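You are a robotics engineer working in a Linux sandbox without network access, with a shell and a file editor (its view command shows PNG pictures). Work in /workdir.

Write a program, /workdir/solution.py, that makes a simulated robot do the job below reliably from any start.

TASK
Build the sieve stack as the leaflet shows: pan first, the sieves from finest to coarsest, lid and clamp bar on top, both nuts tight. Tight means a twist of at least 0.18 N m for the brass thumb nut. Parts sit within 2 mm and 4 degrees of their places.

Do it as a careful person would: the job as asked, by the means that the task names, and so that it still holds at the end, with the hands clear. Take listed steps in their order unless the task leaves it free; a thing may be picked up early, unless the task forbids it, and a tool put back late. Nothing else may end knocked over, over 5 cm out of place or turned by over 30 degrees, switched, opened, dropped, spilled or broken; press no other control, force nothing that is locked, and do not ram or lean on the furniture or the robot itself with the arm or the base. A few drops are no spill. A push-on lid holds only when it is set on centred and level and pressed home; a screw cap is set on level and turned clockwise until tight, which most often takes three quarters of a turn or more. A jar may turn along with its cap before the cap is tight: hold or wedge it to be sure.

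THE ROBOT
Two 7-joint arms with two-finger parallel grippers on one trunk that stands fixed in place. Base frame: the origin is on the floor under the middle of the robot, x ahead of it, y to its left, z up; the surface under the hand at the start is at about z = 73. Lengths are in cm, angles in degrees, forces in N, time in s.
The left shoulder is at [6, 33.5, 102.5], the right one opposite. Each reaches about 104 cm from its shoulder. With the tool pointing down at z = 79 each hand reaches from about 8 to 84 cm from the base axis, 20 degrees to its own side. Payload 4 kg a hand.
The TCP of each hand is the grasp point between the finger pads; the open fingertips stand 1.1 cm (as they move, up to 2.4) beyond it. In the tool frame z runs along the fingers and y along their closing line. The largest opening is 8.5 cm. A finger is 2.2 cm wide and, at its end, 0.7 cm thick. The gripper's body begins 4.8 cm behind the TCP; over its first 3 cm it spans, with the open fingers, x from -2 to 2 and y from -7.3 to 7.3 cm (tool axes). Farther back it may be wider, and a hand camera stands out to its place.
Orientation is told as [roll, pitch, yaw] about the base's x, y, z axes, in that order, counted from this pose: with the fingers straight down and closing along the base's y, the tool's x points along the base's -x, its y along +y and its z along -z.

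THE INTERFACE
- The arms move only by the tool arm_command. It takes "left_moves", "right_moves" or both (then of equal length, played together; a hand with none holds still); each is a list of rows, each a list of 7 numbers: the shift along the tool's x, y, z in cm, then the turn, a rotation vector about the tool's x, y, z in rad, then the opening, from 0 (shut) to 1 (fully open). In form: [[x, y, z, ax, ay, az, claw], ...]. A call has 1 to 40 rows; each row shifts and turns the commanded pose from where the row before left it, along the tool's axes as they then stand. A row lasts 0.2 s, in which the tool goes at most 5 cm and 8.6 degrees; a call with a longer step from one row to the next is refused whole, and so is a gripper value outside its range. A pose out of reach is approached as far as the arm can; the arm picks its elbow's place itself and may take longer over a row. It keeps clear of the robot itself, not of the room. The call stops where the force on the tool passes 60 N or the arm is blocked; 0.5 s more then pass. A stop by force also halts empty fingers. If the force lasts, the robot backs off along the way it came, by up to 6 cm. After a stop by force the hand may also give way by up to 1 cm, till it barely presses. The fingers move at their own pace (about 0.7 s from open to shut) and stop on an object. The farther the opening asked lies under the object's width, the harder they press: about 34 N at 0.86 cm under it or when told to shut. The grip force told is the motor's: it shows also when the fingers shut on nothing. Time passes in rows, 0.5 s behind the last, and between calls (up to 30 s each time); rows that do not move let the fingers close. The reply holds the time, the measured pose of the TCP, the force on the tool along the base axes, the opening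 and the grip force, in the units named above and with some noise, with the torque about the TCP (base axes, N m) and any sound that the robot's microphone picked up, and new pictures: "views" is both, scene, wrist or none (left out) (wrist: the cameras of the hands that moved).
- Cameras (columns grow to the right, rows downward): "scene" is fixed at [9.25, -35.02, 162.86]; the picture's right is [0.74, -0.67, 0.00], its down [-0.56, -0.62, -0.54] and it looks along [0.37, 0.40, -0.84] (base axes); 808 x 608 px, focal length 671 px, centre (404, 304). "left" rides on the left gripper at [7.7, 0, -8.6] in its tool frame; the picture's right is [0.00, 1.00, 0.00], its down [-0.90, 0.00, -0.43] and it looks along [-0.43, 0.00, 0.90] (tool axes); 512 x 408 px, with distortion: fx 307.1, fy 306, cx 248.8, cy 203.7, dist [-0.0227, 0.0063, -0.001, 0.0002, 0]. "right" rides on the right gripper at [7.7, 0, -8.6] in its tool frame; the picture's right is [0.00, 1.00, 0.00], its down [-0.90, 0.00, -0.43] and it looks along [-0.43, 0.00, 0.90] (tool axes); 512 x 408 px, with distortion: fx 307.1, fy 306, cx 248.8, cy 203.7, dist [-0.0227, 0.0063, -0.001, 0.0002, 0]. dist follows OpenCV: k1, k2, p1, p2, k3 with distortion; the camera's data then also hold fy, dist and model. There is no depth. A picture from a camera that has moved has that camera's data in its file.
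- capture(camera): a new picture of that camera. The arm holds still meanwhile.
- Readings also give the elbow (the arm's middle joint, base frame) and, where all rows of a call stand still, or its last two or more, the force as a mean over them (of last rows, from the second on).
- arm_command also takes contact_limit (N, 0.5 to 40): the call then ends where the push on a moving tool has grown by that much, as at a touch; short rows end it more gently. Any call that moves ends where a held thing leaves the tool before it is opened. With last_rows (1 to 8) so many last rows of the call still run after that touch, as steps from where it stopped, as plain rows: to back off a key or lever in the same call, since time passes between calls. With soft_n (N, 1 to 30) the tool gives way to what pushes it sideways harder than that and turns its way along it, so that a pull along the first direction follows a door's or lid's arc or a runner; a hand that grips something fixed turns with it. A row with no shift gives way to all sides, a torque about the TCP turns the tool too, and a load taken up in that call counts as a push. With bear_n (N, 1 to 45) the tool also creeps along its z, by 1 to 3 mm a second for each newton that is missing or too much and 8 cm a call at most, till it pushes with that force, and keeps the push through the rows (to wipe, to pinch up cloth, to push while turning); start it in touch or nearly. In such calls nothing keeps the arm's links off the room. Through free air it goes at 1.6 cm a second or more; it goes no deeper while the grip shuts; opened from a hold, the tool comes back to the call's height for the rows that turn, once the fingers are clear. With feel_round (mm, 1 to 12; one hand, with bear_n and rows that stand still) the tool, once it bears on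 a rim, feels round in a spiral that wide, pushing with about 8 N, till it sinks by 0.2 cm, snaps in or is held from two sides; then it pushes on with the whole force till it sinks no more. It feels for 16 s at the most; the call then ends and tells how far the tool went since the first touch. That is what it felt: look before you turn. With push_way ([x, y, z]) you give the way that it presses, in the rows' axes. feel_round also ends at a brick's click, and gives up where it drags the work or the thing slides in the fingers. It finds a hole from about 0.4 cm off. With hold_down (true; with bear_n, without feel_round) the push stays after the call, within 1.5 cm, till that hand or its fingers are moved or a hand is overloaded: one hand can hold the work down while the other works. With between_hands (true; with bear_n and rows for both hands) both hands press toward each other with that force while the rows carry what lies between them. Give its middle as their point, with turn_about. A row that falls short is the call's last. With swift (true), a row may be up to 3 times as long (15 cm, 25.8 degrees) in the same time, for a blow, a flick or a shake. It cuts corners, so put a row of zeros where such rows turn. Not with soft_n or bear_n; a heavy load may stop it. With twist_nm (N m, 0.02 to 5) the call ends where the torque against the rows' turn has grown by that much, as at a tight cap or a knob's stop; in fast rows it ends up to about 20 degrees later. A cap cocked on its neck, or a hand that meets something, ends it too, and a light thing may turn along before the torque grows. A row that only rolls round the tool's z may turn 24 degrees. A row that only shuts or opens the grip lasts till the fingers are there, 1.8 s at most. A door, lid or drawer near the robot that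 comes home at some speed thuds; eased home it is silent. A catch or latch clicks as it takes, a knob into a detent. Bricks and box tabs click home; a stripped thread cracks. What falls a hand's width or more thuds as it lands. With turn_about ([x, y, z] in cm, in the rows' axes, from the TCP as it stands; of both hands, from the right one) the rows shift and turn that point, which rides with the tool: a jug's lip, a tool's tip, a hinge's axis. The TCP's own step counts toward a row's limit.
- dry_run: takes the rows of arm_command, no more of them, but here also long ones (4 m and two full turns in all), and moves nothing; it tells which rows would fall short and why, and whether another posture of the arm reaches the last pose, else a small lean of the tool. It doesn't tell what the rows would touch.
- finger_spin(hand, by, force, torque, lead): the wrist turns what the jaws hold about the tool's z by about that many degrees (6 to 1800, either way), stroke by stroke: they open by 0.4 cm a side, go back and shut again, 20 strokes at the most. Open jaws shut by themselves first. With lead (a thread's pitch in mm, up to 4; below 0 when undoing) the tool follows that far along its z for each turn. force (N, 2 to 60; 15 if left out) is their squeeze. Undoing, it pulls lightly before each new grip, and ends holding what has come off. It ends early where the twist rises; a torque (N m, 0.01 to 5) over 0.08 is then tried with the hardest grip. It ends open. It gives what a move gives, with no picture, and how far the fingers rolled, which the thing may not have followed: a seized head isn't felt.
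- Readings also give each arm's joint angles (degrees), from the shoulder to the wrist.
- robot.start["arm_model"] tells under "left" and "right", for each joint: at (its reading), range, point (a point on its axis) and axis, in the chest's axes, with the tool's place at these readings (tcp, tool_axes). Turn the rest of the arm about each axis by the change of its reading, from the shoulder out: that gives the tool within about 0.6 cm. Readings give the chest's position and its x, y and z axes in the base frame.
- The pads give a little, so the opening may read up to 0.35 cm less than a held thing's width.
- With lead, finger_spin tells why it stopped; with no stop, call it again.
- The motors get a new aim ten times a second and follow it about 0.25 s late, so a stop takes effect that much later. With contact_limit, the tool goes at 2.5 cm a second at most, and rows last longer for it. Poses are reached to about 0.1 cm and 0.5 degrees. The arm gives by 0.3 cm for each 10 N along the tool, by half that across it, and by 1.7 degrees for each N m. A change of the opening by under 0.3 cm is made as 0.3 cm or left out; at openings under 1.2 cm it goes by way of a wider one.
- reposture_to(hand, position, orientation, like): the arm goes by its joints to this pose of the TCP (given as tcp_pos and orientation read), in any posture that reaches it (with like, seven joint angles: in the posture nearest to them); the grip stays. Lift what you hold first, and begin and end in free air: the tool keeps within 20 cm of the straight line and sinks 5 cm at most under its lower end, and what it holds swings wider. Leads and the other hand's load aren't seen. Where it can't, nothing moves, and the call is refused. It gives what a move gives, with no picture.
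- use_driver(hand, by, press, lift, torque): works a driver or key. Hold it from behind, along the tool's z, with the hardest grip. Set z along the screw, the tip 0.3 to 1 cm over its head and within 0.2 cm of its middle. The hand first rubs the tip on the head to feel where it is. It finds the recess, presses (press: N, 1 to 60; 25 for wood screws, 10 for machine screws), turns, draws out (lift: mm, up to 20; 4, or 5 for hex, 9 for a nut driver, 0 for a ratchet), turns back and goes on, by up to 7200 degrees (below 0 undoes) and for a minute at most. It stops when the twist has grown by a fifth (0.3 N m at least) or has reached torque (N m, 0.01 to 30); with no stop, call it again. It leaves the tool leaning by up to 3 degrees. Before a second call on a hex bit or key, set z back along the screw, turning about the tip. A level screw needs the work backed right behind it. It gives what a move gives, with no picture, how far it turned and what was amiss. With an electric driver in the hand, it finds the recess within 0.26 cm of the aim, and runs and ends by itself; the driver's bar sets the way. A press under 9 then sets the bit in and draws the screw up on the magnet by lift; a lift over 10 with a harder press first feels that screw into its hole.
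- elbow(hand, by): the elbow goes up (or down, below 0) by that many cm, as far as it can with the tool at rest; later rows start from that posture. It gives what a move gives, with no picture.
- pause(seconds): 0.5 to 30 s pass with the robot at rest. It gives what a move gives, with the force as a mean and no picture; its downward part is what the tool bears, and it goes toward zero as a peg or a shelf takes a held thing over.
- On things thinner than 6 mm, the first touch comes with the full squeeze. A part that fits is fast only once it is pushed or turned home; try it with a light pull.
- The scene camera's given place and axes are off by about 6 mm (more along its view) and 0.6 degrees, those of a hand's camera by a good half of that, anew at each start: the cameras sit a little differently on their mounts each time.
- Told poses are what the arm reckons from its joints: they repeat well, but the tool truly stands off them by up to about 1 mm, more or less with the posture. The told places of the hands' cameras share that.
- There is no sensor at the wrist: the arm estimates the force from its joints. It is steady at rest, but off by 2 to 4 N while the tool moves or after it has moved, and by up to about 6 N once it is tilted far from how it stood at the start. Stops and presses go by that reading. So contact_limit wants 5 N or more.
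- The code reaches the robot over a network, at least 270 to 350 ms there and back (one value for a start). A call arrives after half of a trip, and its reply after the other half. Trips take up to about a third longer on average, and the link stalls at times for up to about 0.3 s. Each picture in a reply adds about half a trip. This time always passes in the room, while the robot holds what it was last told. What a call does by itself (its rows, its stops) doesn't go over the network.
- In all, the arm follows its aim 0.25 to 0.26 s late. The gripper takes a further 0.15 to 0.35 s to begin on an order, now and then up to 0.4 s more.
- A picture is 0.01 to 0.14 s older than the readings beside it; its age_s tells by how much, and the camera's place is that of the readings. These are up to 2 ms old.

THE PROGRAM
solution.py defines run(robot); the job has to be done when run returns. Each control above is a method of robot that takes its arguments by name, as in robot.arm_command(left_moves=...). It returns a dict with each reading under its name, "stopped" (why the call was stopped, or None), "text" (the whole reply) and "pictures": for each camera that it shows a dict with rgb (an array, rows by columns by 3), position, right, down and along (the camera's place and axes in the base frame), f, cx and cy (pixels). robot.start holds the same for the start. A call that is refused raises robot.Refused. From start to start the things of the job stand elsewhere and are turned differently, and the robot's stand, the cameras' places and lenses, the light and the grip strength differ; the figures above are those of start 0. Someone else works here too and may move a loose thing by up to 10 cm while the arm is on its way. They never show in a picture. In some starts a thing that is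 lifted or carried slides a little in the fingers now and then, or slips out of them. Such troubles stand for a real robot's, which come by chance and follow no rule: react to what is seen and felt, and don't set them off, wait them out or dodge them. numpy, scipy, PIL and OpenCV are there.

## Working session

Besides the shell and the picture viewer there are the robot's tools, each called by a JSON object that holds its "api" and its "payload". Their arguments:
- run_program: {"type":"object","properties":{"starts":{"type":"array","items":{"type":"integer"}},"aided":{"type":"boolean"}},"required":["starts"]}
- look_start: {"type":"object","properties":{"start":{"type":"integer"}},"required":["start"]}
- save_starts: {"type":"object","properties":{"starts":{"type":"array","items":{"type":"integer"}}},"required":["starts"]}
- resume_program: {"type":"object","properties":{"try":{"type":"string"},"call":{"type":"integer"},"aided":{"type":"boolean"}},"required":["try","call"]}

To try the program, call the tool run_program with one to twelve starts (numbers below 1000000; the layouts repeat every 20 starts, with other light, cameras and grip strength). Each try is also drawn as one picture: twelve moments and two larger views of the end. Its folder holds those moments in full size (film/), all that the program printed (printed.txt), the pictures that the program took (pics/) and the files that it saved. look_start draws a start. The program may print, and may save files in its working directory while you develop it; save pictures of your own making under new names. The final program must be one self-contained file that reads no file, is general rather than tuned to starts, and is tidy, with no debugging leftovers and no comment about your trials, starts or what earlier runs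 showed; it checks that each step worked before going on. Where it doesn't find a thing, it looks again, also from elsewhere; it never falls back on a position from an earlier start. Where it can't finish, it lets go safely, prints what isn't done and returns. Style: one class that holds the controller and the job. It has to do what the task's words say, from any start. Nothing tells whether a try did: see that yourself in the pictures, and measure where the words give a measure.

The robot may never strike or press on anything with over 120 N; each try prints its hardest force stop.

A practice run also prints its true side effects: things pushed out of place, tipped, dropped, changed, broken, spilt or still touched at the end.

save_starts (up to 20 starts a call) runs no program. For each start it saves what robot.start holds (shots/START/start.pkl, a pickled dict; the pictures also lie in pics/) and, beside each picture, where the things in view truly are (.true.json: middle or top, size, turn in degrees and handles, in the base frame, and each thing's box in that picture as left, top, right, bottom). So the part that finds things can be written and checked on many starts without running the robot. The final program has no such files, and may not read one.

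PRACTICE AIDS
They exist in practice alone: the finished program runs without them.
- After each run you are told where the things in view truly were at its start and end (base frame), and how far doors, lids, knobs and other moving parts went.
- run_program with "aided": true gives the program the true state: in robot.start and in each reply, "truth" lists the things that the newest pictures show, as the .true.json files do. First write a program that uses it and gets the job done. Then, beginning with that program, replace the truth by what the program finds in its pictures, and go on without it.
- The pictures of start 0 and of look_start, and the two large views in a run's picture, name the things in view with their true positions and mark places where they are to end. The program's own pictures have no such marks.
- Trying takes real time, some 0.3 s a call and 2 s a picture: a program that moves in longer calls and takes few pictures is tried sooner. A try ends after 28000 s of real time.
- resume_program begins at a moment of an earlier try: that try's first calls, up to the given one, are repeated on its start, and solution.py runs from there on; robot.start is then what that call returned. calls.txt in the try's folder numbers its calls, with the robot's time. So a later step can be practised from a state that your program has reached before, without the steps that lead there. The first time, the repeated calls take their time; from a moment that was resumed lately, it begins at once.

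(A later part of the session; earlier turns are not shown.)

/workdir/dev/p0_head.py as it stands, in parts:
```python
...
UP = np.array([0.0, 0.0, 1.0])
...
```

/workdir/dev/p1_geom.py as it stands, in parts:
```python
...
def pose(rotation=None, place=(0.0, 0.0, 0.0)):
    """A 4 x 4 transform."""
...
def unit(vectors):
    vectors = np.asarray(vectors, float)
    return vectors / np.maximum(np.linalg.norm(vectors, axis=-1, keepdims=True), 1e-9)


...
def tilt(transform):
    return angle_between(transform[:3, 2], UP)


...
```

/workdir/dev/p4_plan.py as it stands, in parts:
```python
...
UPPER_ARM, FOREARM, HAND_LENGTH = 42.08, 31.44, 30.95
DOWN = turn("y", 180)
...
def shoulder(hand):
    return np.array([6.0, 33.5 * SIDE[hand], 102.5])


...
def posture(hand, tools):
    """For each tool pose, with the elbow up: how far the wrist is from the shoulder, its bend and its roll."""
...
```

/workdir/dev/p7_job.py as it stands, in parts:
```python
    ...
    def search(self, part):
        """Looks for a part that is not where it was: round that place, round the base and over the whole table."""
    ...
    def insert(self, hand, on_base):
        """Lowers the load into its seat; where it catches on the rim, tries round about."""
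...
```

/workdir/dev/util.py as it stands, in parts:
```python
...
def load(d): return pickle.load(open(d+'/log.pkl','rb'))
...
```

{"api": "run_program", "payload": {"starts": [20,21,22,23,24,25,26,27,28,29,30,31], "aided": true}}

```text
start 20: the program ran to its end; ended at 789 s after 350 calls; force stops 0; side effects: none; picture: runs/015_start20/film.png
truly, at the start (base frame, cm): bottom pan middle [43.0, -18.4, 75.7], turned 19.0 degrees; finest sieve middle [61.9, 19.2, 75.7], turned 8.0 degrees; fine sieve middle [44.4, -30.5, 75.7], turned 107.0 degrees; medium sieve middle [52.3, 38.3, 75.7], turned -161.0 degrees; coarse sieve middle [45.5, 21.5, 75.7], turned -75.0 degrees; sieve lid middle [56.1, -21.2, 75.2], turned 59.0 degrees; clamp bar middle [61.4, 1.8, 74.6], turned -55.0 degrees; brass thumb nut middle [64.9, 29.9, 74.5], turned 148.0 degrees; brass thumb nut middle [65.6, -31.3, 74.5], turned 82.0 degrees; grader base middle [48.5, 4.0, 83.9], turned -90.0 degrees; sieves board middle [51.5, 4.0, 73.5], turned -90.0 degrees; sieve stack leaflet middle [84.5, 6.7, 86.3], turned -103.0 degrees
truly, at the end (base frame, cm): bottom pan middle [48.5, 4.1, 77.2], turned 32.0 degrees; finest sieve middle [48.5, 4.1, 79.9], turned -8.0 degrees; fine sieve middle [48.5, 4.0, 82.6], turned 116.0 degrees; medium sieve middle [48.5, 4.0, 85.3], turned 169.0 degrees; coarse sieve middle [48.5, 4.0, 88.0], turned -90.0 degrees; sieve lid middle [48.6, 4.0, 90.2], turned 74.0 degrees; clamp bar middle [48.5, 4.1, 92.1], turned -90.0 degrees; brass thumb nut middle [48.5, 10.4, 94.4], turned -157.0 degrees; brass thumb nut middle [48.5, -2.4, 94.5], turned -120.0 degrees; grader base middle [48.5, 4.0, 83.9], turned -90.0 degrees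; sieves board middle [51.5, 4.0, 73.5], turned -90.0 degrees
The stack is built and both nuts are tight.

start 21: the program ran to its end; ended at 980 s after 423 calls; force stops 0; side effects: none; picture: runs/015_start21/film.png
truly, at the start (base frame, cm): bottom pan middle [52.3, -36.6, 75.7], turned 81.0 degrees; finest sieve middle [51.1, 21.5, 75.7], turned 147.0 degrees; fine sieve middle [36.9, -33.8, 75.7], turned -3.0 degrees; medium sieve middle [36.4, 36.5, 75.4], turned 67.0 degrees; coarse sieve middle [38.5, 14.2, 75.7], turned -98.0 degrees; sieve lid middle [58.1, -20.3, 75.2], turned 92.0 degrees; clamp bar middle [58.3, -3.6, 74.6], turned 96.0 degrees; brass thumb nut middle [38.8, 27.7, 75.0], turned 80.0 degrees; brass thumb nut middle [50.6, -23.0, 75.0], turned 89.0 degrees; grader base middle [43.5, -1.0, 83.9], turned -90.0 degrees; sieves board middle [46.5, -1.0, 73.5], turned -90.0 degrees; sieve stack leaflet middle [76.7, -5.2, 86.3], turned -83.0 degrees
truly, at the end (base frame, cm): bottom pan middle [43.4, -1.0, 77.2], turned 105.0 degrees; finest sieve middle [43.5, -1.0, 79.9], turned 133.0 degrees; fine sieve middle [43.5, -1.0, 82.6], turned -41.0 degrees; medium sieve middle [43.4, -1.0, 85.3], turned 22.0 degrees; coarse sieve middle [43.4, -0.9, 88.0], turned -80.0 degrees; sieve lid middle [43.4, -0.9, 90.2], turned 12.0 degrees; clamp bar middle [43.5, -0.9, 92.1], turned 90.0 degrees; brass thumb nut middle [43.5, 5.4, 94.4], turned 93.0 degrees; brass thumb nut middle [43.5, -7.4, 94.4], turned -95.0 degrees; grader base middle [43.5, -1.0, 83.9], turned -90.0 degrees; sieves board middle [46.5, -1.0, 73.5], turned -90.0 degrees
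The stack is built and both nuts are tight.

start 22: the program ran to its end; ended at 810 s after 356 calls; force stops 0; side effects: none; picture: runs/015_start22/film.png
truly, at the start (base frame, cm): bottom pan middle [50.2, -23.1, 75.5], turned -3.0 degrees; finest sieve middle [66.6, 32.3, 75.7], turned 99.0 degrees; fine sieve middle [67.2, -21.5, 75.7], turned 155.0 degrees; medium sieve middle [60.3, 52.1, 75.3], turned -59.0 degrees; coarse sieve middle [50.5, 31.5, 75.7], turned -75.0 degrees; sieve lid middle [67.8, -1.0, 75.2], turned 166.0 degrees; clamp bar middle [65.0, 14.0, 74.6], turned -90.0 degrees; brass thumb nut middle [66.7, 41.3, 75.0], turned -115.0 degrees; brass thumb nut middle [64.8, -12.0, 75.0], turned -155.0 degrees; grader base middle [53.5, 14.0, 83.9], turned -90.0 degrees; sieves board middle [56.5, 14.0, 73.5], turned -90.0 degrees
truly, at the end (base frame, cm): bottom pan middle [53.5, 14.0, 77.2], turned 145.0 degrees; finest sieve middle [53.5, 14.0, 79.9], turned 86.0 degrees; fine sieve middle [53.5, 14.0, 82.6], turned -175.0 degrees; medium sieve middle [53.5, 14.0, 85.3], turned 28.0 degrees; coarse sieve middle [53.5, 14.0, 88.0], turned -86.0 degrees; sieve lid middle [53.5, 14.0, 90.2], turned -166.0 degrees; clamp bar middle [53.5, 14.0, 92.1], turned -90.0 degrees; brass thumb nut middle [53.5, 20.4, 94.4], turned -66.0 degrees; brass thumb nut middle [53.5, 7.6, 94.4], turned 145.0 degrees; grader base middle [53.5, 14.0, 83.9], turned -90.0 degrees
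The stack is built and both nuts are tight.

start 23: the program ran to its end; ended at 459 s after 217 calls; force stops 0; side effects: none; picture: runs/015_start23/film.png
truly, at the start (base frame, cm): bottom pan middle [50.5, -20.0, 75.7], turned -87.0 degrees; finest sieve middle [71.1, 19.3, 75.7], turned -76.0 degrees; fine sieve middle [54.5, -34.0, 75.7], turned -26.0 degrees; medium sieve middle [63.3, 37.1, 75.3], turned -19.0 degrees; coarse sieve middle [56.6, 17.6, 75.7], turned 92.0 degrees; sieve lid middle [63.4, -21.1, 75.2], turned -108.0 degrees; clamp bar middle [71.3, -4.6, 74.6], turned -113.0 degrees; brass thumb nut middle [59.9, 25.2, 75.0], turned -169.0 degrees; brass thumb nut middle [72.1, -27.6, 75.0], turned 161.0 degrees; grader base middle [58.5, -1.0, 83.9], turned -90.0 degrees; sieves board middle [61.5, -1.0, 73.5], turned -90.0 degrees
truly, at the end (base frame, cm): bottom pan middle [58.6, -1.0, 77.2], turned -85.0 degrees; finest sieve middle [58.6, -1.0, 79.9], turned -78.0 degrees; fine sieve middle [58.6, -1.0, 82.6], turned 1.0 degrees; medium sieve middle [58.6, -0.9, 85.3], turned -61.0 degrees; coarse sieve middle [58.6, -0.9, 88.0], turned 108.0 degrees; sieve lid middle [58.6, -1.0, 90.2], turned -93.0 degrees; clamp bar middle [58.6, -1.0, 92.1], turned -90.0 degrees; brass thumb nut middle [58.5, 5.4, 94.4], turned -25.0 degrees; grader base middle [58.5, -1.0, 83.9], turned -90.0 degrees
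The stack is built and both nuts are tight.

start 24: the program ran to its end; ended at 668 s after 299 calls; force stops 0; side effects: none; picture: runs/015_start24/film.png
truly, at the start (base frame, cm): bottom pan middle [47.7, -12.6, 75.7], turned 47.0 degrees; finest sieve middle [68.3, 23.3, 75.7], turned -113.0 degrees; fine sieve middle [43.4, -31.1, 75.5], turned -41.0 degrees; medium sieve middle [50.8, 38.0, 75.7], turned 119.0 degrees; coarse sieve middle [44.9, 25.5, 75.7], turned 150.0 degrees; sieve lid middle [68.2, -16.6, 75.2], turned 5.0 degrees; clamp bar middle [68.9, 1.7, 74.5], turned 105.0 degrees; brass thumb nut middle [59.8, 39.5, 75.0], turned -74.0 degrees; brass thumb nut middle [57.7, -34.1, 74.5], turned 12.0 degrees; grader base middle [53.5, 4.0, 83.9], turned -90.0 degrees; sieves board middle [56.5, 4.0, 73.5], turned -90.0 degrees
truly, at the end (base frame, cm): bottom pan middle [53.5, 4.1, 77.2], turned 96.0 degrees; finest sieve middle [53.5, 4.1, 79.9], turned -130.0 degrees; fine sieve middle [53.5, 4.0, 82.6], turned -66.0 degrees; medium sieve middle [53.5, 4.0, 85.3], turned 90.0 degrees; coarse sieve middle [53.5, 4.1, 88.0], turned 154.0 degrees; sieve lid middle [53.5, 4.0, 90.2], turned 20.0 degrees; clamp bar middle [53.5, 3.9, 92.1], turned 90.0 degrees; brass thumb nut middle [53.5, 10.4, 94.4], turned 56.0 degrees; grader base middle [53.5, 4.0, 83.9], turned -90.0 degrees
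The stack is built and both nuts are tight.

start 25: the program ran to its end; ended at 878 s after 393 calls; force stops 0; side effects: none; picture: runs/015_start25/film.png
truly, at the start (base frame, cm): bottom pan middle [52.1, -25.2, 75.7], turned 172.0 degrees; finest sieve middle [51.6, 22.8, 75.7], turned -148.0 degrees; fine sieve middle [33.4, -23.0, 75.7], turned 58.0 degrees; medium sieve middle [46.5, 41.8, 75.4], turned 177.0 degrees; coarse sieve middle [33.5, 25.3, 75.7], turned 0.0 degrees; sieve lid middle [39.6, -10.7, 75.2], turned 95.0 degrees; clamp bar middle [50.9, -0.2, 74.6], turned 85.0 degrees; brass thumb nut middle [37.7, 34.8, 75.0], turned -137.0 degrees; brass thumb nut middle [31.0, -33.2, 74.5], turned 67.0 degrees; grader base middle [38.5, 4.0, 83.9], turned -90.0 degrees; sieves board middle [41.5, 4.0, 73.5], turned -90.0 degrees; sieve stack leaflet middle [71.0, 2.6, 86.3], turned -89.0 degrees
truly, at the end (base frame, cm): bottom pan middle [38.5, 4.0, 77.2], turned -158.0 degrees; finest sieve middle [38.5, 4.0, 79.9], turned -161.0 degrees; fine sieve middle [38.5, 4.0, 82.6], turned 60.0 degrees; medium sieve middle [38.5, 4.0, 85.3], turned 138.0 degrees; coarse sieve middle [38.5, 4.1, 88.0], turned 42.0 degrees; sieve lid middle [38.4, 4.1, 90.2], turned 110.0 degrees; clamp bar middle [38.6, 4.0, 92.1], turned 90.0 degrees; brass thumb nut middle [38.5, 10.4, 94.4], turned -68.0 degrees; brass thumb nut middle [38.5, -2.4, 94.4], turned -110.0 degrees; grader base middle [38.5, 4.0, 83.9], turned -90.0 degrees; sieves board middle [41.5, 4.0, 73.5], turned -90.0 degrees
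The stack is built and both nuts are tight.

start 26: the program ran to its end; ended at 632 s after 276 calls; force stops 0; side effects: none; picture: runs/015_start26/film.png
truly, at the start (base frame, cm): bottom pan middle [38.6, -7.3, 75.5], turned 140.0 degrees; finest sieve middle [61.2, 24.2, 75.7], turned 175.0 degrees; fine sieve middle [38.6, -20.2, 75.5], turned 56.0 degrees; medium sieve middle [41.2, 43.7, 75.7], turned 56.0 degrees; coarse sieve middle [45.1, 29.8, 75.7], turned 27.0 degrees; sieve lid middle [52.6, -9.3, 75.2], turned -15.0 degrees; clamp bar middle [60.0, 9.0, 74.6], turned -90.0 degrees; brass thumb nut middle [53.4, 40.7, 75.0], turned -124.0 degrees; brass thumb nut middle [61.0, -23.7, 75.0], turned -19.0 degrees; grader base middle [48.5, 9.0, 83.9], turned -90.0 degrees; sieves board middle [51.5, 9.0, 73.5], turned -90.0 degrees; sieve stack leaflet middle [83.9, 9.8, 86.3], turned -100.0 degrees
truly, at the end (base frame, cm): bottom pan middle [48.5, 9.1, 77.2], turned 128.0 degrees; finest sieve middle [48.5, 9.0, 79.9], turned 158.0 degrees; fine sieve middle [48.5, 9.0, 82.6], turned -5.0 degrees; medium sieve middle [48.4, 9.0, 85.3], turned -100.0 degrees; coarse sieve middle [48.4, 9.0, 88.0], turned 11.0 degrees; sieve lid middle [48.4, 9.1, 90.2], turned 0.0 degrees; clamp bar middle [48.6, 9.0, 92.1], turned -90.0 degrees; brass thumb nut middle [48.5, 15.4, 94.4], turned 69.0 degrees; brass thumb nut middle [48.5, 2.6, 94.4], turned 173.0 degrees; grader base middle [48.5, 9.0, 83.9], turned -90.0 degrees; sieves board middle [51.5, 9.0, 73.5], turned -90.0 degrees
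The stack is built and both nuts are tight.

start 27: the program ran to its end; ended at 1122 s after 484 calls; force stops 0; side effects: none; picture: runs/015_start27/film.png
truly, at the start (base frame, cm): bottom pan middle [57.0, -25.6, 75.7], turned 124.0 degrees; finest sieve middle [57.6, 29.2, 75.7], turned -178.0 degrees; fine sieve middle [39.0, -11.4, 75.6], turned 84.0 degrees; medium sieve middle [47.0, 46.4, 75.4], turned 124.0 degrees; coarse sieve middle [38.2, 32.4, 75.4], turned 149.0 degrees; sieve lid middle [53.0, -7.2, 75.2], turned -7.0 degrees; clamp bar middle [60.0, 9.0, 74.6], turned -90.0 degrees; brass thumb nut middle [57.8, 40.3, 75.0], turned -73.0 degrees; brass thumb nut middle [41.5, -27.9, 74.6], turned 72.0 degrees; grader base middle [48.5, 9.0, 83.9], turned -90.0 degrees; sieves board middle [51.5, 9.0, 73.5], turned -90.0 degrees
truly, at the end (base frame, cm): bottom pan middle [48.5, 9.1, 77.2], turned 64.0 degrees; finest sieve middle [48.5, 9.0, 79.9], turned 136.0 degrees; fine sieve middle [48.5, 9.0, 82.6], turned 41.0 degrees; medium sieve middle [48.5, 9.0, 85.3], turned 102.0 degrees; coarse sieve middle [48.5, 9.0, 88.0], turned 163.0 degrees; sieve lid middle [48.5, 9.0, 90.2], turned 8.0 degrees; clamp bar middle [48.5, 8.9, 92.1], turned 90.0 degrees; brass thumb nut middle [48.5, 15.4, 94.4], turned -168.0 degrees; grader base middle [48.5, 9.0, 83.9], turned -90.0 degrees; sieves board middle [51.5, 9.0, 73.5], turned -90.0 degrees
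The stack is built and both nuts are tight.

start 28: the program ran to its end; ended at 526 s after 242 calls; force stops 0; side effects: none; picture: runs/015_start28/film.png
truly, at the start (base frame, cm): bottom pan middle [46.6, -11.7, 75.7], turned 63.0 degrees; finest sieve middle [62.0, 25.0, 75.7], turned -86.0 degrees; fine sieve middle [50.6, -31.8, 75.7], turned 22.0 degrees; medium sieve middle [47.6, 37.5, 75.7], turned -58.0 degrees; coarse sieve middle [45.3, 20.6, 75.7], turned 4.0 degrees; sieve lid middle [61.9, -16.8, 75.2], turned -73.0 degrees; clamp bar middle [68.1, 5.9, 74.6], turned -70.0 degrees; brass thumb nut middle [66.8, 37.9, 75.0], turned -31.0 degrees; brass thumb nut middle [63.3, -31.6, 75.0], turned 90.0 degrees; grader base middle [53.5, 4.0, 83.9], turned -90.0 degrees; sieves board middle [56.5, 4.0, 73.5], turned -90.0 degrees
truly, at the end (base frame, cm): bottom pan middle [53.5, 4.1, 77.2], turned 78.0 degrees; finest sieve middle [53.5, 4.1, 79.9], turned -100.0 degrees; fine sieve middle [53.4, 4.1, 82.6], turned 50.0 degrees; medium sieve middle [53.4, 4.1, 85.3], turned -71.0 degrees; coarse sieve middle [53.3, 4.0, 88.0], turned 3.0 degrees; sieve lid middle [53.2, 4.0, 90.2], turned -34.0 degrees; clamp bar middle [53.5, 4.0, 92.1], turned -89.0 degrees; brass thumb nut middle [53.5, 10.4, 94.4], turned 100.0 degrees; brass thumb nut middle [53.5, -2.4, 94.4], turned -80.0 degrees; grader base middle [53.5, 4.0, 83.9], turned -90.0 degrees
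The stack is built and both nuts are tight.

start 29: the program ran to its end; ended at 755 s after 340 calls; force stops 0; side effects: none; picture: runs/015_start29/film.png
truly, at the start (base frame, cm): bottom pan middle [57.3, -6.1, 75.7], turned -76.0 degrees; finest sieve middle [48.6, 24.7, 75.5], turned 105.0 degrees; fine sieve middle [50.9, -19.3, 75.7], turned -60.0 degrees; medium sieve middle [66.8, 46.6, 75.4], turned 86.0 degrees; coarse sieve middle [50.7, 38.3, 75.7], turned 106.0 degrees; sieve lid middle [70.0, -8.0, 75.2], turned -18.0 degrees; clamp bar middle [70.0, 9.0, 74.6], turned -90.0 degrees; brass thumb nut middle [75.5, 35.5, 74.5], turned 85.0 degrees; brass thumb nut middle [60.5, -18.0, 75.0], turned 164.0 degrees; grader base middle [58.5, 9.0, 83.9], turned -90.0 degrees; sieves board middle [61.5, 9.0, 73.5], turned -90.0 degrees
truly, at the end (base frame, cm): bottom pan middle [58.5, 9.0, 77.2], turned 54.0 degrees; finest sieve middle [58.5, 9.0, 79.9], turned 59.0 degrees; fine sieve middle [58.4, 9.0, 82.6], turned 124.0 degrees; medium sieve middle [58.4, 9.0, 85.3], turned 41.0 degrees; coarse sieve middle [58.5, 9.0, 88.0], turned 91.0 degrees; sieve lid middle [58.5, 9.0, 90.2], turned -3.0 degrees; clamp bar middle [58.5, 9.0, 92.1], turned -90.0 degrees; brass thumb nut middle [58.5, 15.4, 94.4], turned 68.0 degrees; brass thumb nut middle [58.5, 2.6, 94.4], turned -21.0 degrees; grader base middle [58.5, 9.0, 83.9], turned -90.0 degrees
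The stack is built and both nuts are tight.

start 30: the program ran to its end; ended at 957 s after 438 calls; force stops 0; side effects: none; picture: runs/015_start30/film.png
truly, at the start (base frame, cm): bottom pan middle [44.5, -20.4, 75.7], turned 17.0 degrees; finest sieve middle [49.0, 18.4, 75.7], turned -102.0 degrees; fine sieve middle [38.6, -32.8, 75.7], turned -139.0 degrees; medium sieve middle [37.8, 37.5, 75.3], turned -145.0 degrees; coarse sieve middle [35.5, 14.9, 75.7], turned 177.0 degrees; sieve lid middle [57.3, -20.9, 75.2], turned -95.0 degrees; clamp bar middle [58.8, 3.1, 74.6], turned 123.0 degrees; brass thumb nut middle [51.0, 36.9, 74.0], turned 112.0 degrees; brass thumb nut middle [53.8, -32.9, 75.0], turned -140.0 degrees; grader base middle [43.5, -1.0, 83.9], turned -90.0 degrees; sieve stack leaflet middle [78.3, 0.1, 86.3], turned -96.0 degrees; sieves board middle [46.5, -1.0, 73.5], turned -90.0 degrees
truly, at the end (base frame, cm): bottom pan middle [43.5, -1.0, 77.2], turned 134.0 degrees; finest sieve middle [43.5, -1.0, 79.9], turned 140.0 degrees; fine sieve middle [43.5, -1.1, 82.6], turned -123.0 degrees; medium sieve middle [43.5, -1.0, 85.3], turned 173.0 degrees; coarse sieve middle [43.5, -1.0, 88.0], turned -163.0 degrees; sieve lid middle [43.4, -1.0, 90.2], turned 111.0 degrees; clamp bar middle [43.5, -1.1, 92.1], turned 90.0 degrees; brass thumb nut middle [43.5, 5.4, 94.4], turned 100.0 degrees; brass thumb nut middle [43.5, -7.4, 94.4], turned 49.0 degrees; grader base middle [43.5, -1.0, 83.9], turned -90.0 degrees; sieves board middle [46.5, -1.0, 73.5], turned -90.0 degrees
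The stack is built and both nuts are tight.

start 31: the program ran to its end; ended at 973 s after 407 calls; force stops 0; side effects: pressed on wallx- with the arm or base; picture: runs/015_start31/film.png
truly, at the start (base frame, cm): bottom pan middle [52.4, -25.4, 75.7], turned -88.0 degrees; finest sieve middle [64.5, 11.7, 75.7], turned 24.0 degrees; fine sieve middle [53.2, -37.8, 75.7], turned -166.0 degrees; medium sieve middle [70.6, 26.2, 75.7], turned 128.0 degrees; coarse sieve middle [50.6, 11.1, 75.7], turned 80.0 degrees; sieve lid middle [66.3, -28.5, 75.2], turned -166.0 degrees; clamp bar middle [73.3, -10.0, 74.6], turned -118.0 degrees; brass thumb nut middle [54.8, 32.3, 74.0], turned -155.0 degrees; brass thumb nut middle [69.7, -36.8, 75.0], turned -73.0 degrees; grader base middle [58.5, -6.0, 83.9], turned -90.0 degrees; sieves board middle [61.5, -6.0, 73.5], turned -90.0 degrees
truly, at the end (base frame, cm): bottom pan middle [58.6, -6.0, 77.2], turned -86.0 degrees; finest sieve middle [58.6, -5.9, 79.9], turned 8.0 degrees; fine sieve middle [55.1, -36.6, 78.0], turned -60.0 degrees; medium sieve middle [70.6, 26.2, 75.7], turned 128.0 degrees; coarse sieve middle [50.6, 11.1, 75.7], turned 80.0 degrees; sieve lid middle [66.3, -28.5, 75.2], turned -166.0 degrees; clamp bar middle [58.6, -6.0, 92.1], turned 90.0 degrees; brass thumb nut middle [58.5, 0.4, 94.4], turned 24.0 degrees; brass thumb nut middle [58.5, -12.4, 94.4], turned 166.0 degrees; grader base middle [58.5, -6.0, 83.9], turned -90.0 degrees
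gave up the fine sieve could not be fitted
Not done: fine sieve, medium sieve, coarse sieve, lid.
```

```bash
cd /workdir; cat > dev/odd.py <<'EOF'
import sys,re
for d in sys.argv[1:]:
    out=''; on=False
    for l in open(d+'/trace.txt'):
        l=re.sub(r'\s+',' ',l).strip(); w=l.split(' ')
        if 'install' in l: on=False
        if 'DROP' in l or 'left the tool' in l:
            if not on: out+='\n%s:%s '%(d[-2:],w[0])
            on=True; out+=('ODD '+w[4][:6] if 'ODD' in l else 'INJ '+w[4][:6] if 'INJ' in l else 'SLIP')+' '
        elif ' SCENE ' in l:
            if not on: out+='\n%s:%s %s '%(d[-2:],w[0],w[3][:6]); on=True
            m=re.findall(r'array\(\[([^\]]*)\]\), (\d+)\)',l); out+='['+'/'.join(t for _,t in m)+'] '
        elif on and w[2]=='find':
            m=re.search(r'(True|False) [\d.]+ (?:at .*? tilt ([\d.]+)(?: \| true .*? tilt (\d+) err \[([^\]]*)\])?)?',l)
            if m[1]=='False': out+='F '
            else:
                e=sum(float(x)**2 for x in m[4].split())**.5 if m[4] else -1
                out+='f%.0f%s '%(float(m[2]),'(!%s,%.1f)'%(m[3],e) if e>.35 or e<0 or abs(float(m[2])-int(m[3]))>6 else '')
        elif on and w[2]=='plan': out+='P'+(w[3] if w[3]=='None' else w[3][0]+w[5]+':'+w[9])+' '
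        elif on and w[2]=='track' and w[3]=='False': out+='tF '
        elif on and w[2] in('set_aside','insert','reposture','GAVE','regain_base'): out+=w[2][:5]+' '
        elif on and 'FAILED' in l: out+=w[2][:2]+'X '
    print(out.replace('trX brX ','').strip('\n'))
EOF
python3 dev/odd.py runs/015_start* | cut -c1-420
```

```text
Traceback (most recent call last):
  File "/workdir/dev/odd.py", line 15, in <module>
    if m[1]=='False': out+='F '
       ~^^^
TypeError: 'NoneType' object is not subscriptable
```

```bash
cd /workdir; sed -i 's/(True|False) \[\\d.\]+ (?:at/(True|False) [\\d.]+ ?(?:at/' dev/odd.py; python3 dev/odd.py runs/015_start* | cut -c1-420
```

```text
20:90 INJ fine [0] f0 Pl0:0 inser 
20:135 INJ coarse [14] f13 Pr0:13 inser 
20:211 left [0] f0 Pl0:0 ODD left [0/91] repos f0 Pl0:0 inser 
20:286 right [0/0] f0 Pr0:0 INJ right [0/0] F F F F F f2 
21:65 ODD pan [90] f90 Pr0:91 inser 
21:117 ODD fine [0] f0 Pr0:0 inser 
21:167 SLIP [0] f0 Pl0:0 inser 
21:212 ODD lid [0] f1 Pr0:1 SLIP [0] f1 Pr0:1 inser 
21:265 ODD clamp [0] f0 Pr0:0 inser set_a [0] f0(!0,0.7) Pr0:27 SLIP [0] f0(!0,0.7) Pr0:0 inser 
21:370 ODD left [0/0] f0 Pl0:0 inser 
22:64 ODD pan [0] f0 Pr0:9 inser 
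22:130 ODD medium [90] f90 Pl0:89 inser 
22:186 SLIP [0] f0 Pr0:18 inser 
22:219 SLIP [0] f0 Pr0:27 inser 
22:256 ODD left [0] repos f0 Pl0:0 SLIP [0] f0 Pl0:0 inser 
22:325 INJ right [0/0] f0 trX Pr0:0 inser 
23:76 ODD finest set_a [0] f0 Pl0:0 inser 
24:62 INJ pan [20] f19 Pr0:26 inser 
24:126 ODD fine [0] f0 Pr0:9 inser 
24:244 ODD right [0/90] f89 Pr1:45 set_a [0/0] f0 Pr0:0 inser 
25:94 ODD fine [90] f90 Pr0:90 inser 
25:138 INJ medium [13] f13 Pl0:13 inser 
25:178 ODD coarse [0] f0 Pl0:0 inser 
25:242 INJ left [25] F f91(!90,0.4) Pl1:45 set_a [0/25] f0 Pl0:0 inser 
25:316 INJ right [0/180] f174(!180,0.1) Pr3:45 set_a [0/90] f90 Pr2:15 set_a [0/0] f0 Pr0:0 inser 
26:115 ODD medium [0] f0 Pl0:0 inser 
26:184 left [0] f0 Pl0:0 INJ left [90/0] f90 Pr1:45 set_a [0/0] f0 Pr0:0 inser 
27:68 ODD pan [0] repos f1 Pr0:9 tF [0] f0 Pr0:9 inser 
27:116 finest [0] f0 Pl0:0 inser 
27:167 ODD medium [90] f90 Pl0:90 inser 
27:238 ODD clamp [0] f0 Pl0:27 inser 
27:275 ODD left [180/32] repos f180 Pl3:45 set_a [90/32] f90 Pl1:45 set_a [0/32] f0 Pl0:0 inser 
27:381 right [0/0] f0 Pr0:0 ODD right [0/180] repos f180 Pr3:45 set_a [0/90] f89 Pr1:45 set_a [0/0] f0 Pr0:0 inser 
28:130 INJ lid [13] f13 Pl0:4 inser 
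28:175 INJ clamp [180] f0(!180,0.0) Pr0:27 inser 
29:60 ODD pan [0] f0 Pr0:9 inser 
29:99 ODD finest [0] f0 Pl0:0 inser 
29:138 ODD fine [0] repos f0 Pr0:0 inser 
29:226 INJ clamp [0] f0 Pr0:27 inser 
29:265 ODD left [90/0] f89 Pl2:15 set_a [0/0] f0 Pl0:0 inser 
30:65 INJ pan [22] f22 Pr0:29 inser 
30:106 INJ finest [51] f51 Pl0:30 inser 
30:187 INJ coarse [15] f15 Pl0:15 inser 
30:228 ODD lid [0] f0 Pr0:0 inser 
30:287 ODD left [180/0] repos f180 Pl3:45 set_a [90] f90 Pl1:45 set_a [0/0] f0 Pl0:0 SLIP [0/0] f0 Pl0:0 inser 
30:407 INJ right [0/0] f0 Pr0:0 inser 
31:92 ODD fine [90] f90 Pr0:84 trX [90] f89 Pr0:90 trX [90] f90 Pr0:89 trX [90] f89 Pr0:89 trX [90] trX f90 Pr0:89 trX [90] f90 Pr0:73 trX [90] repos f90 Pr0:74 trX [90] repos f90 Pr0:81 repos trX [90] f90 Pr0:85 trX [90] f90 GAVE 
31:255 ODD clamp [0] repos f0 Pr0:18 inser 
31:299 ODD left [90/0] f92 Pl1:46 set_a [0/0] f0 Pl0:0 inser 
31:369 ODD right [0/0] repos f0 Pr0:0 inser 
```

```bash
cd /workdir; awk '$1>=92 && $1<=215' runs/015_start31/trace.txt | grep -v "SCENE\| find \| search \| pick_up\| track True\|follow" | sed -e 's/  */ /g' | cut -c1-230 | head -40; python3 - <<'EOF'
import pickle,glob,numpy as np
for d in sorted(glob.glob('runs/015_start*')):
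    log=pickle.load(open(d+'/log.pkl','rb')); b=pickle.load(open(d+'/state.pkl','rb'))['base'][1,3]
    e=[(l[3]['right_elbow'][1]-b,i,l[1]) for i,l in enumerate(log) if 'right_elbow' in l[3]]; m=min(e)
    print(d[-2:],'base y %.0f'%b,'min elbow y rel %.1f'%m[0],m[1],m[2],log[m[1]][3]['right_elbow'])
EOF
```

```text
 92 204 check_grip True w0.44 sc 0.55/0.55 grip [-0.35 -3.74 4.14] lean 9.2 at [ -3.06 -29.92 4.36] tilt 89.9 | true [ -3. -29.8 4.3] tilt 89 err [-0.06 -0.12 0.06]
 92 204 ODD DROP fine sieve lean 90 z 0.3
 109 244 plan right grasp 0 slant 9 lean 84 
 111 244 > arm_command {} STOP row 14 (right) arm was blocked (upper arm on something outsi {'the right upper arm leant on something, up to 133 N': '', 'hardest press of base, trunk or arm so far': '133 N', 'stops so far': 1} F [0
 111 251 travel FAILED to [ 47.23 -39.6 81.63]
 114 251 > arm_command {} {'hardest press of base, trunk or arm so far': '133 N', 'stops so far': 1} F [0.7, 0.0, 2.4] Tz -0.05 w 8.53 p [55.19, -42.03, 93.27] yaw -90.1 q7 87.6
 116 256 > arm_command {} {'hardest press of base, trunk or arm so far': '133 N', 'stops so far': 1} F [0.9, -0.5, 1.7] Tz -0.08 w 8.53 p [51.4, -29.97, 92.64] yaw -60.3 q7 66.1
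 118 259 > arm_command {} {'hardest press of base, trunk or arm so far': '133 N', 'stops so far': 1} F [1.2, -0.8, 2.2] Tz 0.07 w 8.53 p [61.6, -32.73, 92.55] yaw -149.7 q7 16.1
 120 264 > arm_command {} {'hardest press of base, trunk or arm so far': '133 N', 'stops so far': 1} F [1.6, -0.3, 1.8] Tz 0.03 w 8.53 p [50.97, -35.77, 88.66] yaw -120.0 q7 15.2
 122 271 > arm_command {} {'hardest press of base, trunk or arm so far': '133 N', 'stops so far': 1} F [1.5, -0.6, 2.2] Tz 0.07 w 8.53 p [53.66, -40.5, 88.58] yaw -179.9 q7 11.0
 122 275 plan right grasp 0 slant 0 lean 90 
 124 275 > arm_command {} STOP row 13 (right) arm was blocked (upper arm on something outsi {'the right upper arm leant on something, up to 34 N': '', 'hardest press of base, trunk or arm so far': '133 N', 'stops so far': 2} F [-0
 124 280 travel FAILED to [ 48.58 -42.11 81.42]
 127 280 > arm_command {} {'the right upper arm leant on something, up to 34 N': '', 'hardest press of base, trunk or arm so far': '133 N', 'stops so far': 2} F [1.0, 0.0, 2.6] Tz -0.2 w 8.53 p [56.07, -36.13, 94.03] yaw -150.1 q7
 129 285 > arm_command {} {'hardest press of base, trunk or arm so far': '133 N', 'stops so far': 2} F [-0.2, -0.8, 1.4] Tz 0.04 w 8.53 p [48.67, -32.85, 92.59] yaw -29.7 q7 97.3
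 131 290 > arm_command {} {'hardest press of base, trunk or arm so far': '133 N', 'stops so far': 2} F [1.2, 0.2, 0.9] Tz 0.03 w 8.53 p [56.16, -43.06, 92.94] yaw 179.9 q7 14.7
 133 297 > arm_command {} {'hardest press of base, trunk or arm so far': '133 N', 'stops so far': 2} F [-0.3, -0.3, 1.5] Tz -0.1 w 8.53 p [51.09, -35.77, 88.65] yaw -119.9 q7 19.1
 135 305 > arm_command {} {'hardest press of base, trunk or arm so far': '133 N', 'stops so far': 2} F [1.7, 0.2, 1.7] Tz 0.06 w 8.53 p [53.74, -40.44, 88.66] yaw 179.9 q7 14.3
 135 308 plan right grasp 0 slant 0 lean 89 
 137 308 > arm_command {} STOP row 31 (right) arm was blocked (upper arm on something outsi {'the right upper arm leant on something, up to 139 N': '', 'hardest press of base, trunk or arm so far': '139 N', 'stops so far': 3} F [-
 137 318 travel FAILED to [ 47.9 -40.91 81.76]
 140 318 > arm_command {} {'hardest press of base, trunk or arm so far': '139 N', 'stops so far': 3} F [0.5, -0.2, 1.8] Tz -0.07 w 8.53 p [49.54, -36.46, 93.29] yaw -180.0 q7 6.3
 142 326 > arm_command {} {'hardest press of base, trunk or arm so far': '139 N', 'stops so far': 3} F [1.5, -0.9, 2.6] Tz -0.03 w 8.53 p [61.63, -32.75, 92.63] yaw -149.9 q7 22.9
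 144 329 > arm_command {} {'hardest press of base, trunk or arm so far': '139 N', 'stops so far': 3} F [0.5, -0.5, 2.7] Tz -0.04 w 8.53 p [51.39, -30.05, 92.64] yaw -60.1 q7 76.4
 146 334 > arm_command {} {'hardest press of base, trunk or arm so far': '139 N', 'stops so far': 3} F [-1.1, 0.6, 1.9] Tz 0.04 w 8.53 p [53.72, -34.35, 89.13] yaw -60.2 q7 78.7
 148 340 > arm_command {} {'hardest press of base, trunk or arm so far': '139 N', 'stops so far': 3} F [0.8, 0.0, 2.5] Tz 0.06 w 8.53 p [57.81, -39.71, 88.72] yaw -120.0 q7 64.5
 148 344 plan right grasp 0 slant 0 lean 89 
 150 344 > arm_command {} {'hardest press of base, trunk or arm so far': '139 N', 'stops so far': 3} F [0.5, 1.1, 2.0] Tz -0.3 w 2.96 p [51.25, -41.96, 86.39] yaw -32.2 q7 -51.2
 151 355 > arm_command {} STOP row 14 (right) arm was blocked (upper arm on something outsi {'the right upper arm leant on something, up to 115 N': '', 'hardest press of base, trunk or arm so far': '139 N', 'stops so far': 4} F [0
 151 360 travel FAILED to [ 49.02 -42.89 80.99]
 154 360 > arm_command {} {'the right upper arm leant on something, up to 46 N': '', 'hardest press of base, trunk or arm so far': '139 N', 'stops so far': 4} F [0.8, -1.3, 2.6] Tz 0.0 w 8.53 p [55.32, -30.91, 91.55] yaw 158.2 q7 
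 155 370 > arm_command {} {'hardest press of base, trunk or arm so far': '139 N', 'stops so far': 4} F [0.8, -1.7, 3.2] Tz -0.16 w 8.53 p [55.93, -29.7, 92.18] yaw -180.0 q7 -13.6
 155 372 travel FAILED to [ 56.11 -30.07 92.92]
 157 372 > arm_command {} {'hardest press of base, trunk or arm so far': '139 N', 'stops so far': 4} F [1.1, 1.0, 1.0] Tz 0.03 w 8.53 p [56.12, -43.06, 92.9] yaw -179.8 q7 34.5
 159 375 > arm_command {} {'hardest press of base, trunk or arm so far': '139 N', 'stops so far': 4} F [-0.3, 0.3, 1.7] Tz -0.08 w 8.53 p [48.6, -32.8, 92.62] yaw -29.7 q7 117.6
 161 381 > arm_command {} {'hardest press of base, trunk or arm so far': '139 N', 'stops so far': 4} F [0.9, 0.0, -0.1] Tz -0.13 w 8.53 p [55.06, -29.05, 92.56] yaw -89.7 q7 65.8
 163 385 > arm_command {} {'hardest press of base, trunk or arm so far': '139 N', 'stops so far': 4} F [0.6, -0.7, 0.9] Tz 0.1 w 8.53 p [57.8, -39.69, 88.66] yaw -120.0 q7 72.5
 165 392 > arm_command {} {'hardest press of base, trunk or arm so far': '139 N', 'stops so far': 4} F [1.2, 1.0, 0.7] Tz -0.16 w 8.53 p [51.19, -37.83, 88.72] yaw -90.0 q7 96.3
 165 395 plan right grasp 0 slant 9 lean 89 
 167 395 > arm_command {} STOP row 15 (right) arm was blocked (upper arm on something outsi {'the right upper arm leant on something, up to 147 N': '', 'hardest press of base, trunk or arm so far': '146 N', 'stops so far': 5} F [1
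20 base y 4 min elbow y rel -57.0 285 ('set_aside', 'right nut') [41.81, -53.0, 112.1]
21 base y -1 min elbow y rel -57.7 270 ('install', 'clamp bar') [35.78, -58.69, 117.4]
22 base y 14 min elbow y rel -54.5 221 ('install', 'clamp bar') [39.2, -40.59, 127.2]
23 base y -1 min elbow y rel -48.4 199 ('travel', None) [37.7, -49.31, 124.8]
24 base y 4 min elbow y rel -62.5 117 ('travel', 'fine sieve') [20.11, -58.59, 132.8]
25 base y 4 min elbow y rel -61.2 104 ('travel', None) [31.1, -57.2, 126.11]
26 base y 9 min elbow y rel -54.6 242 ('travel', None) [32.49, -45.51, 132.7]
27 base y 9 min elbow y rel -61.7 64 ('travel', 'pan') [29.3, -52.7, 131.41]
28 base y 4 min elbow y rel -53.3 0 None [19.41, -49.3, 138.9]
29 base y 9 min elbow y rel -62.5 134 ('travel', 'fine sieve') [41.39, -53.5, 112.5]
30 base y -1 min elbow y rel -62.5 255 ('travel', None) [26.6, -63.6, 122.78]
31 base y -6 min elbow y rel -62.8 199 ('travel', None) [21.71, -68.8, 118.2]
```

```bash
cd /workdir; grep -l "leant" runs/*/trace.txt; cat > /tmp/t.py <<'EOF'
import sys; sys.path.insert(0,'/workdir/dev')
from util import *
def tool(r,h): return pose(Rotation.from_euler('xyz',r[h+'_orientation'],degrees=True).as_matrix(),r[h+'_tcp_pos'])@DOWN
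def pred(h,T):
    lo=T[:3,3]-HAND_LENGTH*T[:3,2]-shoulder(h); reach=np.linalg.norm(lo); ax=lo/reach; al=(UPPER_ARM**2-FOREARM**2+reach**2)/(2*reach)
    return shoulder(h)+al*ax,ax,math.sqrt(max(UPPER_ARM**2-al**2,0))
rows=[]
for d in sorted(glob.glob('runs/01[45]_start*')):
    log=load(d); b=pickle.load(open(d+'/state.pkl','rb'))['base'][1,3]
    for i,(n,t,k,r) in enumerate(log):
        if n=='arm_command' and 'right_moves' in k:
            T=tool(r,'right'); e=np.array(r['right_elbow']); w=T[:3,3]-HAND_LENGTH*T[:3,2]; c,ax,rad=pred('right',T)
            up=unit(UP-ax[2]*ax); sw=math.degrees(math.atan2((e-c)@np.cross(ax,up),(e-c)@up))
            rows.append((e[1]-b,w[1]-b,sw,180-tilt(T)))
            if e[1]-b<-61.5 and (r['stopped'] or not d.endswith('31')): print(d[-11:],i,'S' if r['stopped'] else ' ','elb',(e-[0,b,0]).round(1),'wrist',(w-[0,b,0]).round(),'lean %.0f swivel %.0f'%(180-tilt(T),sw),np.round(r['right_joint angles']),'pred roll %.0f'%posture('right',T[None])[2][0])
R=np.array(rows); print(len(R),'swivel pct',np.percentile(R[:,2],[0,1,10,50,90,99,100]).round(),'wrist y pct',np.percentile(R[:,1],[0,1,10,50]).round())
for n,t,k,r in load('runs/015_start31')[110:112]: print(r['text'][:900])
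EOF
python3 /tmp/t.py
```

```text
runs/012_start4/trace.txt
runs/015_start24/trace.txt
runs/015_start27/trace.txt
runs/015_start29/trace.txt
runs/015_start30/trace.txt
runs/015_start31/trace.txt
015_start24 117 S elb [ 20.1 -62.5 132.8] wrist [ 37. -51. 109.] lean 40 swivel 34 [-60.  44. -50. 124. -45.   3.  57.] pred roll 94
015_start27 64 S elb [ 29.3 -61.7 131.4] wrist [ 43. -46. 108.] lean 40 swivel 34 [-39.  47. -48. 118. -44.  -3. -16.] pred roll 33
015_start29 134 S elb [ 41.4 -62.5 112.5] wrist [ 63. -51.  93.] lean 90 swivel 42 [-29.  77. -41.  74. -51.  70.  44.] pred roll 53
015_start29 136 S elb [ 41.7 -61.8 112.8] wrist [ 63. -50.  94.] lean 89 swivel 43 [-28.  76. -43.  74. -50.  69.  43.] pred roll 52
015_start30 233   elb [ 34.3 -61.7 111.7] wrist [ 23. -60.  82.] lean 90 swivel -17 [-46.  77.  16. 120. -66.  98. -69.] pred roll -85
015_start30 255   elb [ 26.6 -62.5 122.8] wrist [ 37. -34. 131.] lean 0 swivel 90 [ -54.   62. -119.  110.   53.  104.   22.] pred roll 80
015_start30 395 S elb [ 24.  -61.9 125.8] wrist [ 42. -36. 125.] lean 5 swivel 72 [-57.  57. -99. 108.  54.  83.   4.] pred roll 53
015_start31 111 S elb [ 12.5 -61.8 125.3] wrist [ 26. -46. 102.] lean 61 swivel 42 [-78.  58. -50. 137.  56. -24. 149.] pred roll -49
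015_start31 124 S elb [  9.4 -62.4 124.9] wrist [ 32. -51. 106.] lean 53 swivel 50 [-83.  58. -62. 124. -24.  10.  23.] pred roll 74
015_start31 137 S elb [ 12.4 -61.9 125.1] wrist [ 26. -51.  99.] lean 67 swivel 34 [-78.  58. -40. 132. -96.  35. -23.] pred roll -25
015_start31 151 S elb [ 21.3 -62.5 119.1] wrist [ 23. -53.  89.] lean 84 swivel 13 [-66.  67. -12. 128. -92.  73. -98.] pred roll -96
015_start31 167 S elb [  9.4 -62.3 125.1] wrist [ 29. -46. 107.] lean 52 swivel 53 [-83.  58. -67. 132. -29.  -5.  95.] pred roll 161
015_start31 180 S elb [ 19.8 -61.8 121.7] wrist [ 23. -51.  93.] lean 73 swivel 18 [-68.  63. -17. 132.  88. -57. 172.] pred roll -6
015_start31 199 S elb [ 21.7 -62.8 118.2] wrist [ 32. -34. 112.] lean 40 swivel 77 [-65.  69. -93. 136. 113.  61. 103.] pred roll 16
015_start31 239 S elb [ 13.5 -61.8 124.9] wrist [ 25. -48.  99.] lean 66 swivel 34 [-77.  58. -39. 136.  75. -34. 142.] pred roll -43
015_start31 367 S elb [ 23.  -61.6 119.3] wrist [ 29. -52.  90.] lean 82 swivel 21 [ -63.   67.  -20.  124.  -99.   65. -131.] pred roll -131
3125 swivel pct [-69. -62. -33.  10.  50.  80.  90.] wrist y pct [-64. -51. -34.  -8.]
every row is in reach
time_s: 250.9
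left_tcp_pos: [41.88, 27.86, 99.91]
left_orientation: [-0.1, 0.1, 89.9]
left_force: [2.0, -1.4, -0.6]
left_wrist_torque: [0.21, 0.26, -0.01]
left_width: 2.99
left_grip_force: 0.0
left_joint angles: [1.4, 10.6, -7.7, 103.9, 1.5, 65.4, 80.4]
left_elbow: [13.68, 33.3, 143.89]
right_tcp_pos: [49.12, -37.73, 86.58]
right_orientation: [56.3, -27.9, -40.4]
right_force: [0.4, 1.4, 2.9]
right_wrist_torque: [-0.25, 0.18, -0.2]
right_width: 3.04
right_grip_force: 0.0
right_joint angles: [-78.1, 57.8, -49.6, 137.2, 56.4, -23.9, 149.1]
right_elbow: [12.51, -67.79, 125.3]
right joints allow a turn about the tool's z of: [360.0, -40.0]
the right upper arm leant on something, up to 133 N
chest position: [0.0, 0.02, 102.49]
chest axes: [[1.0, -0.0001, 0.0], [0.0001, 1.0, -0.0003], [0.0, 0.0003, 1.0]]
hardest press of base, trunk or arm so far: 133 N
stops so far: 1
stopped in row 14 (right 
```

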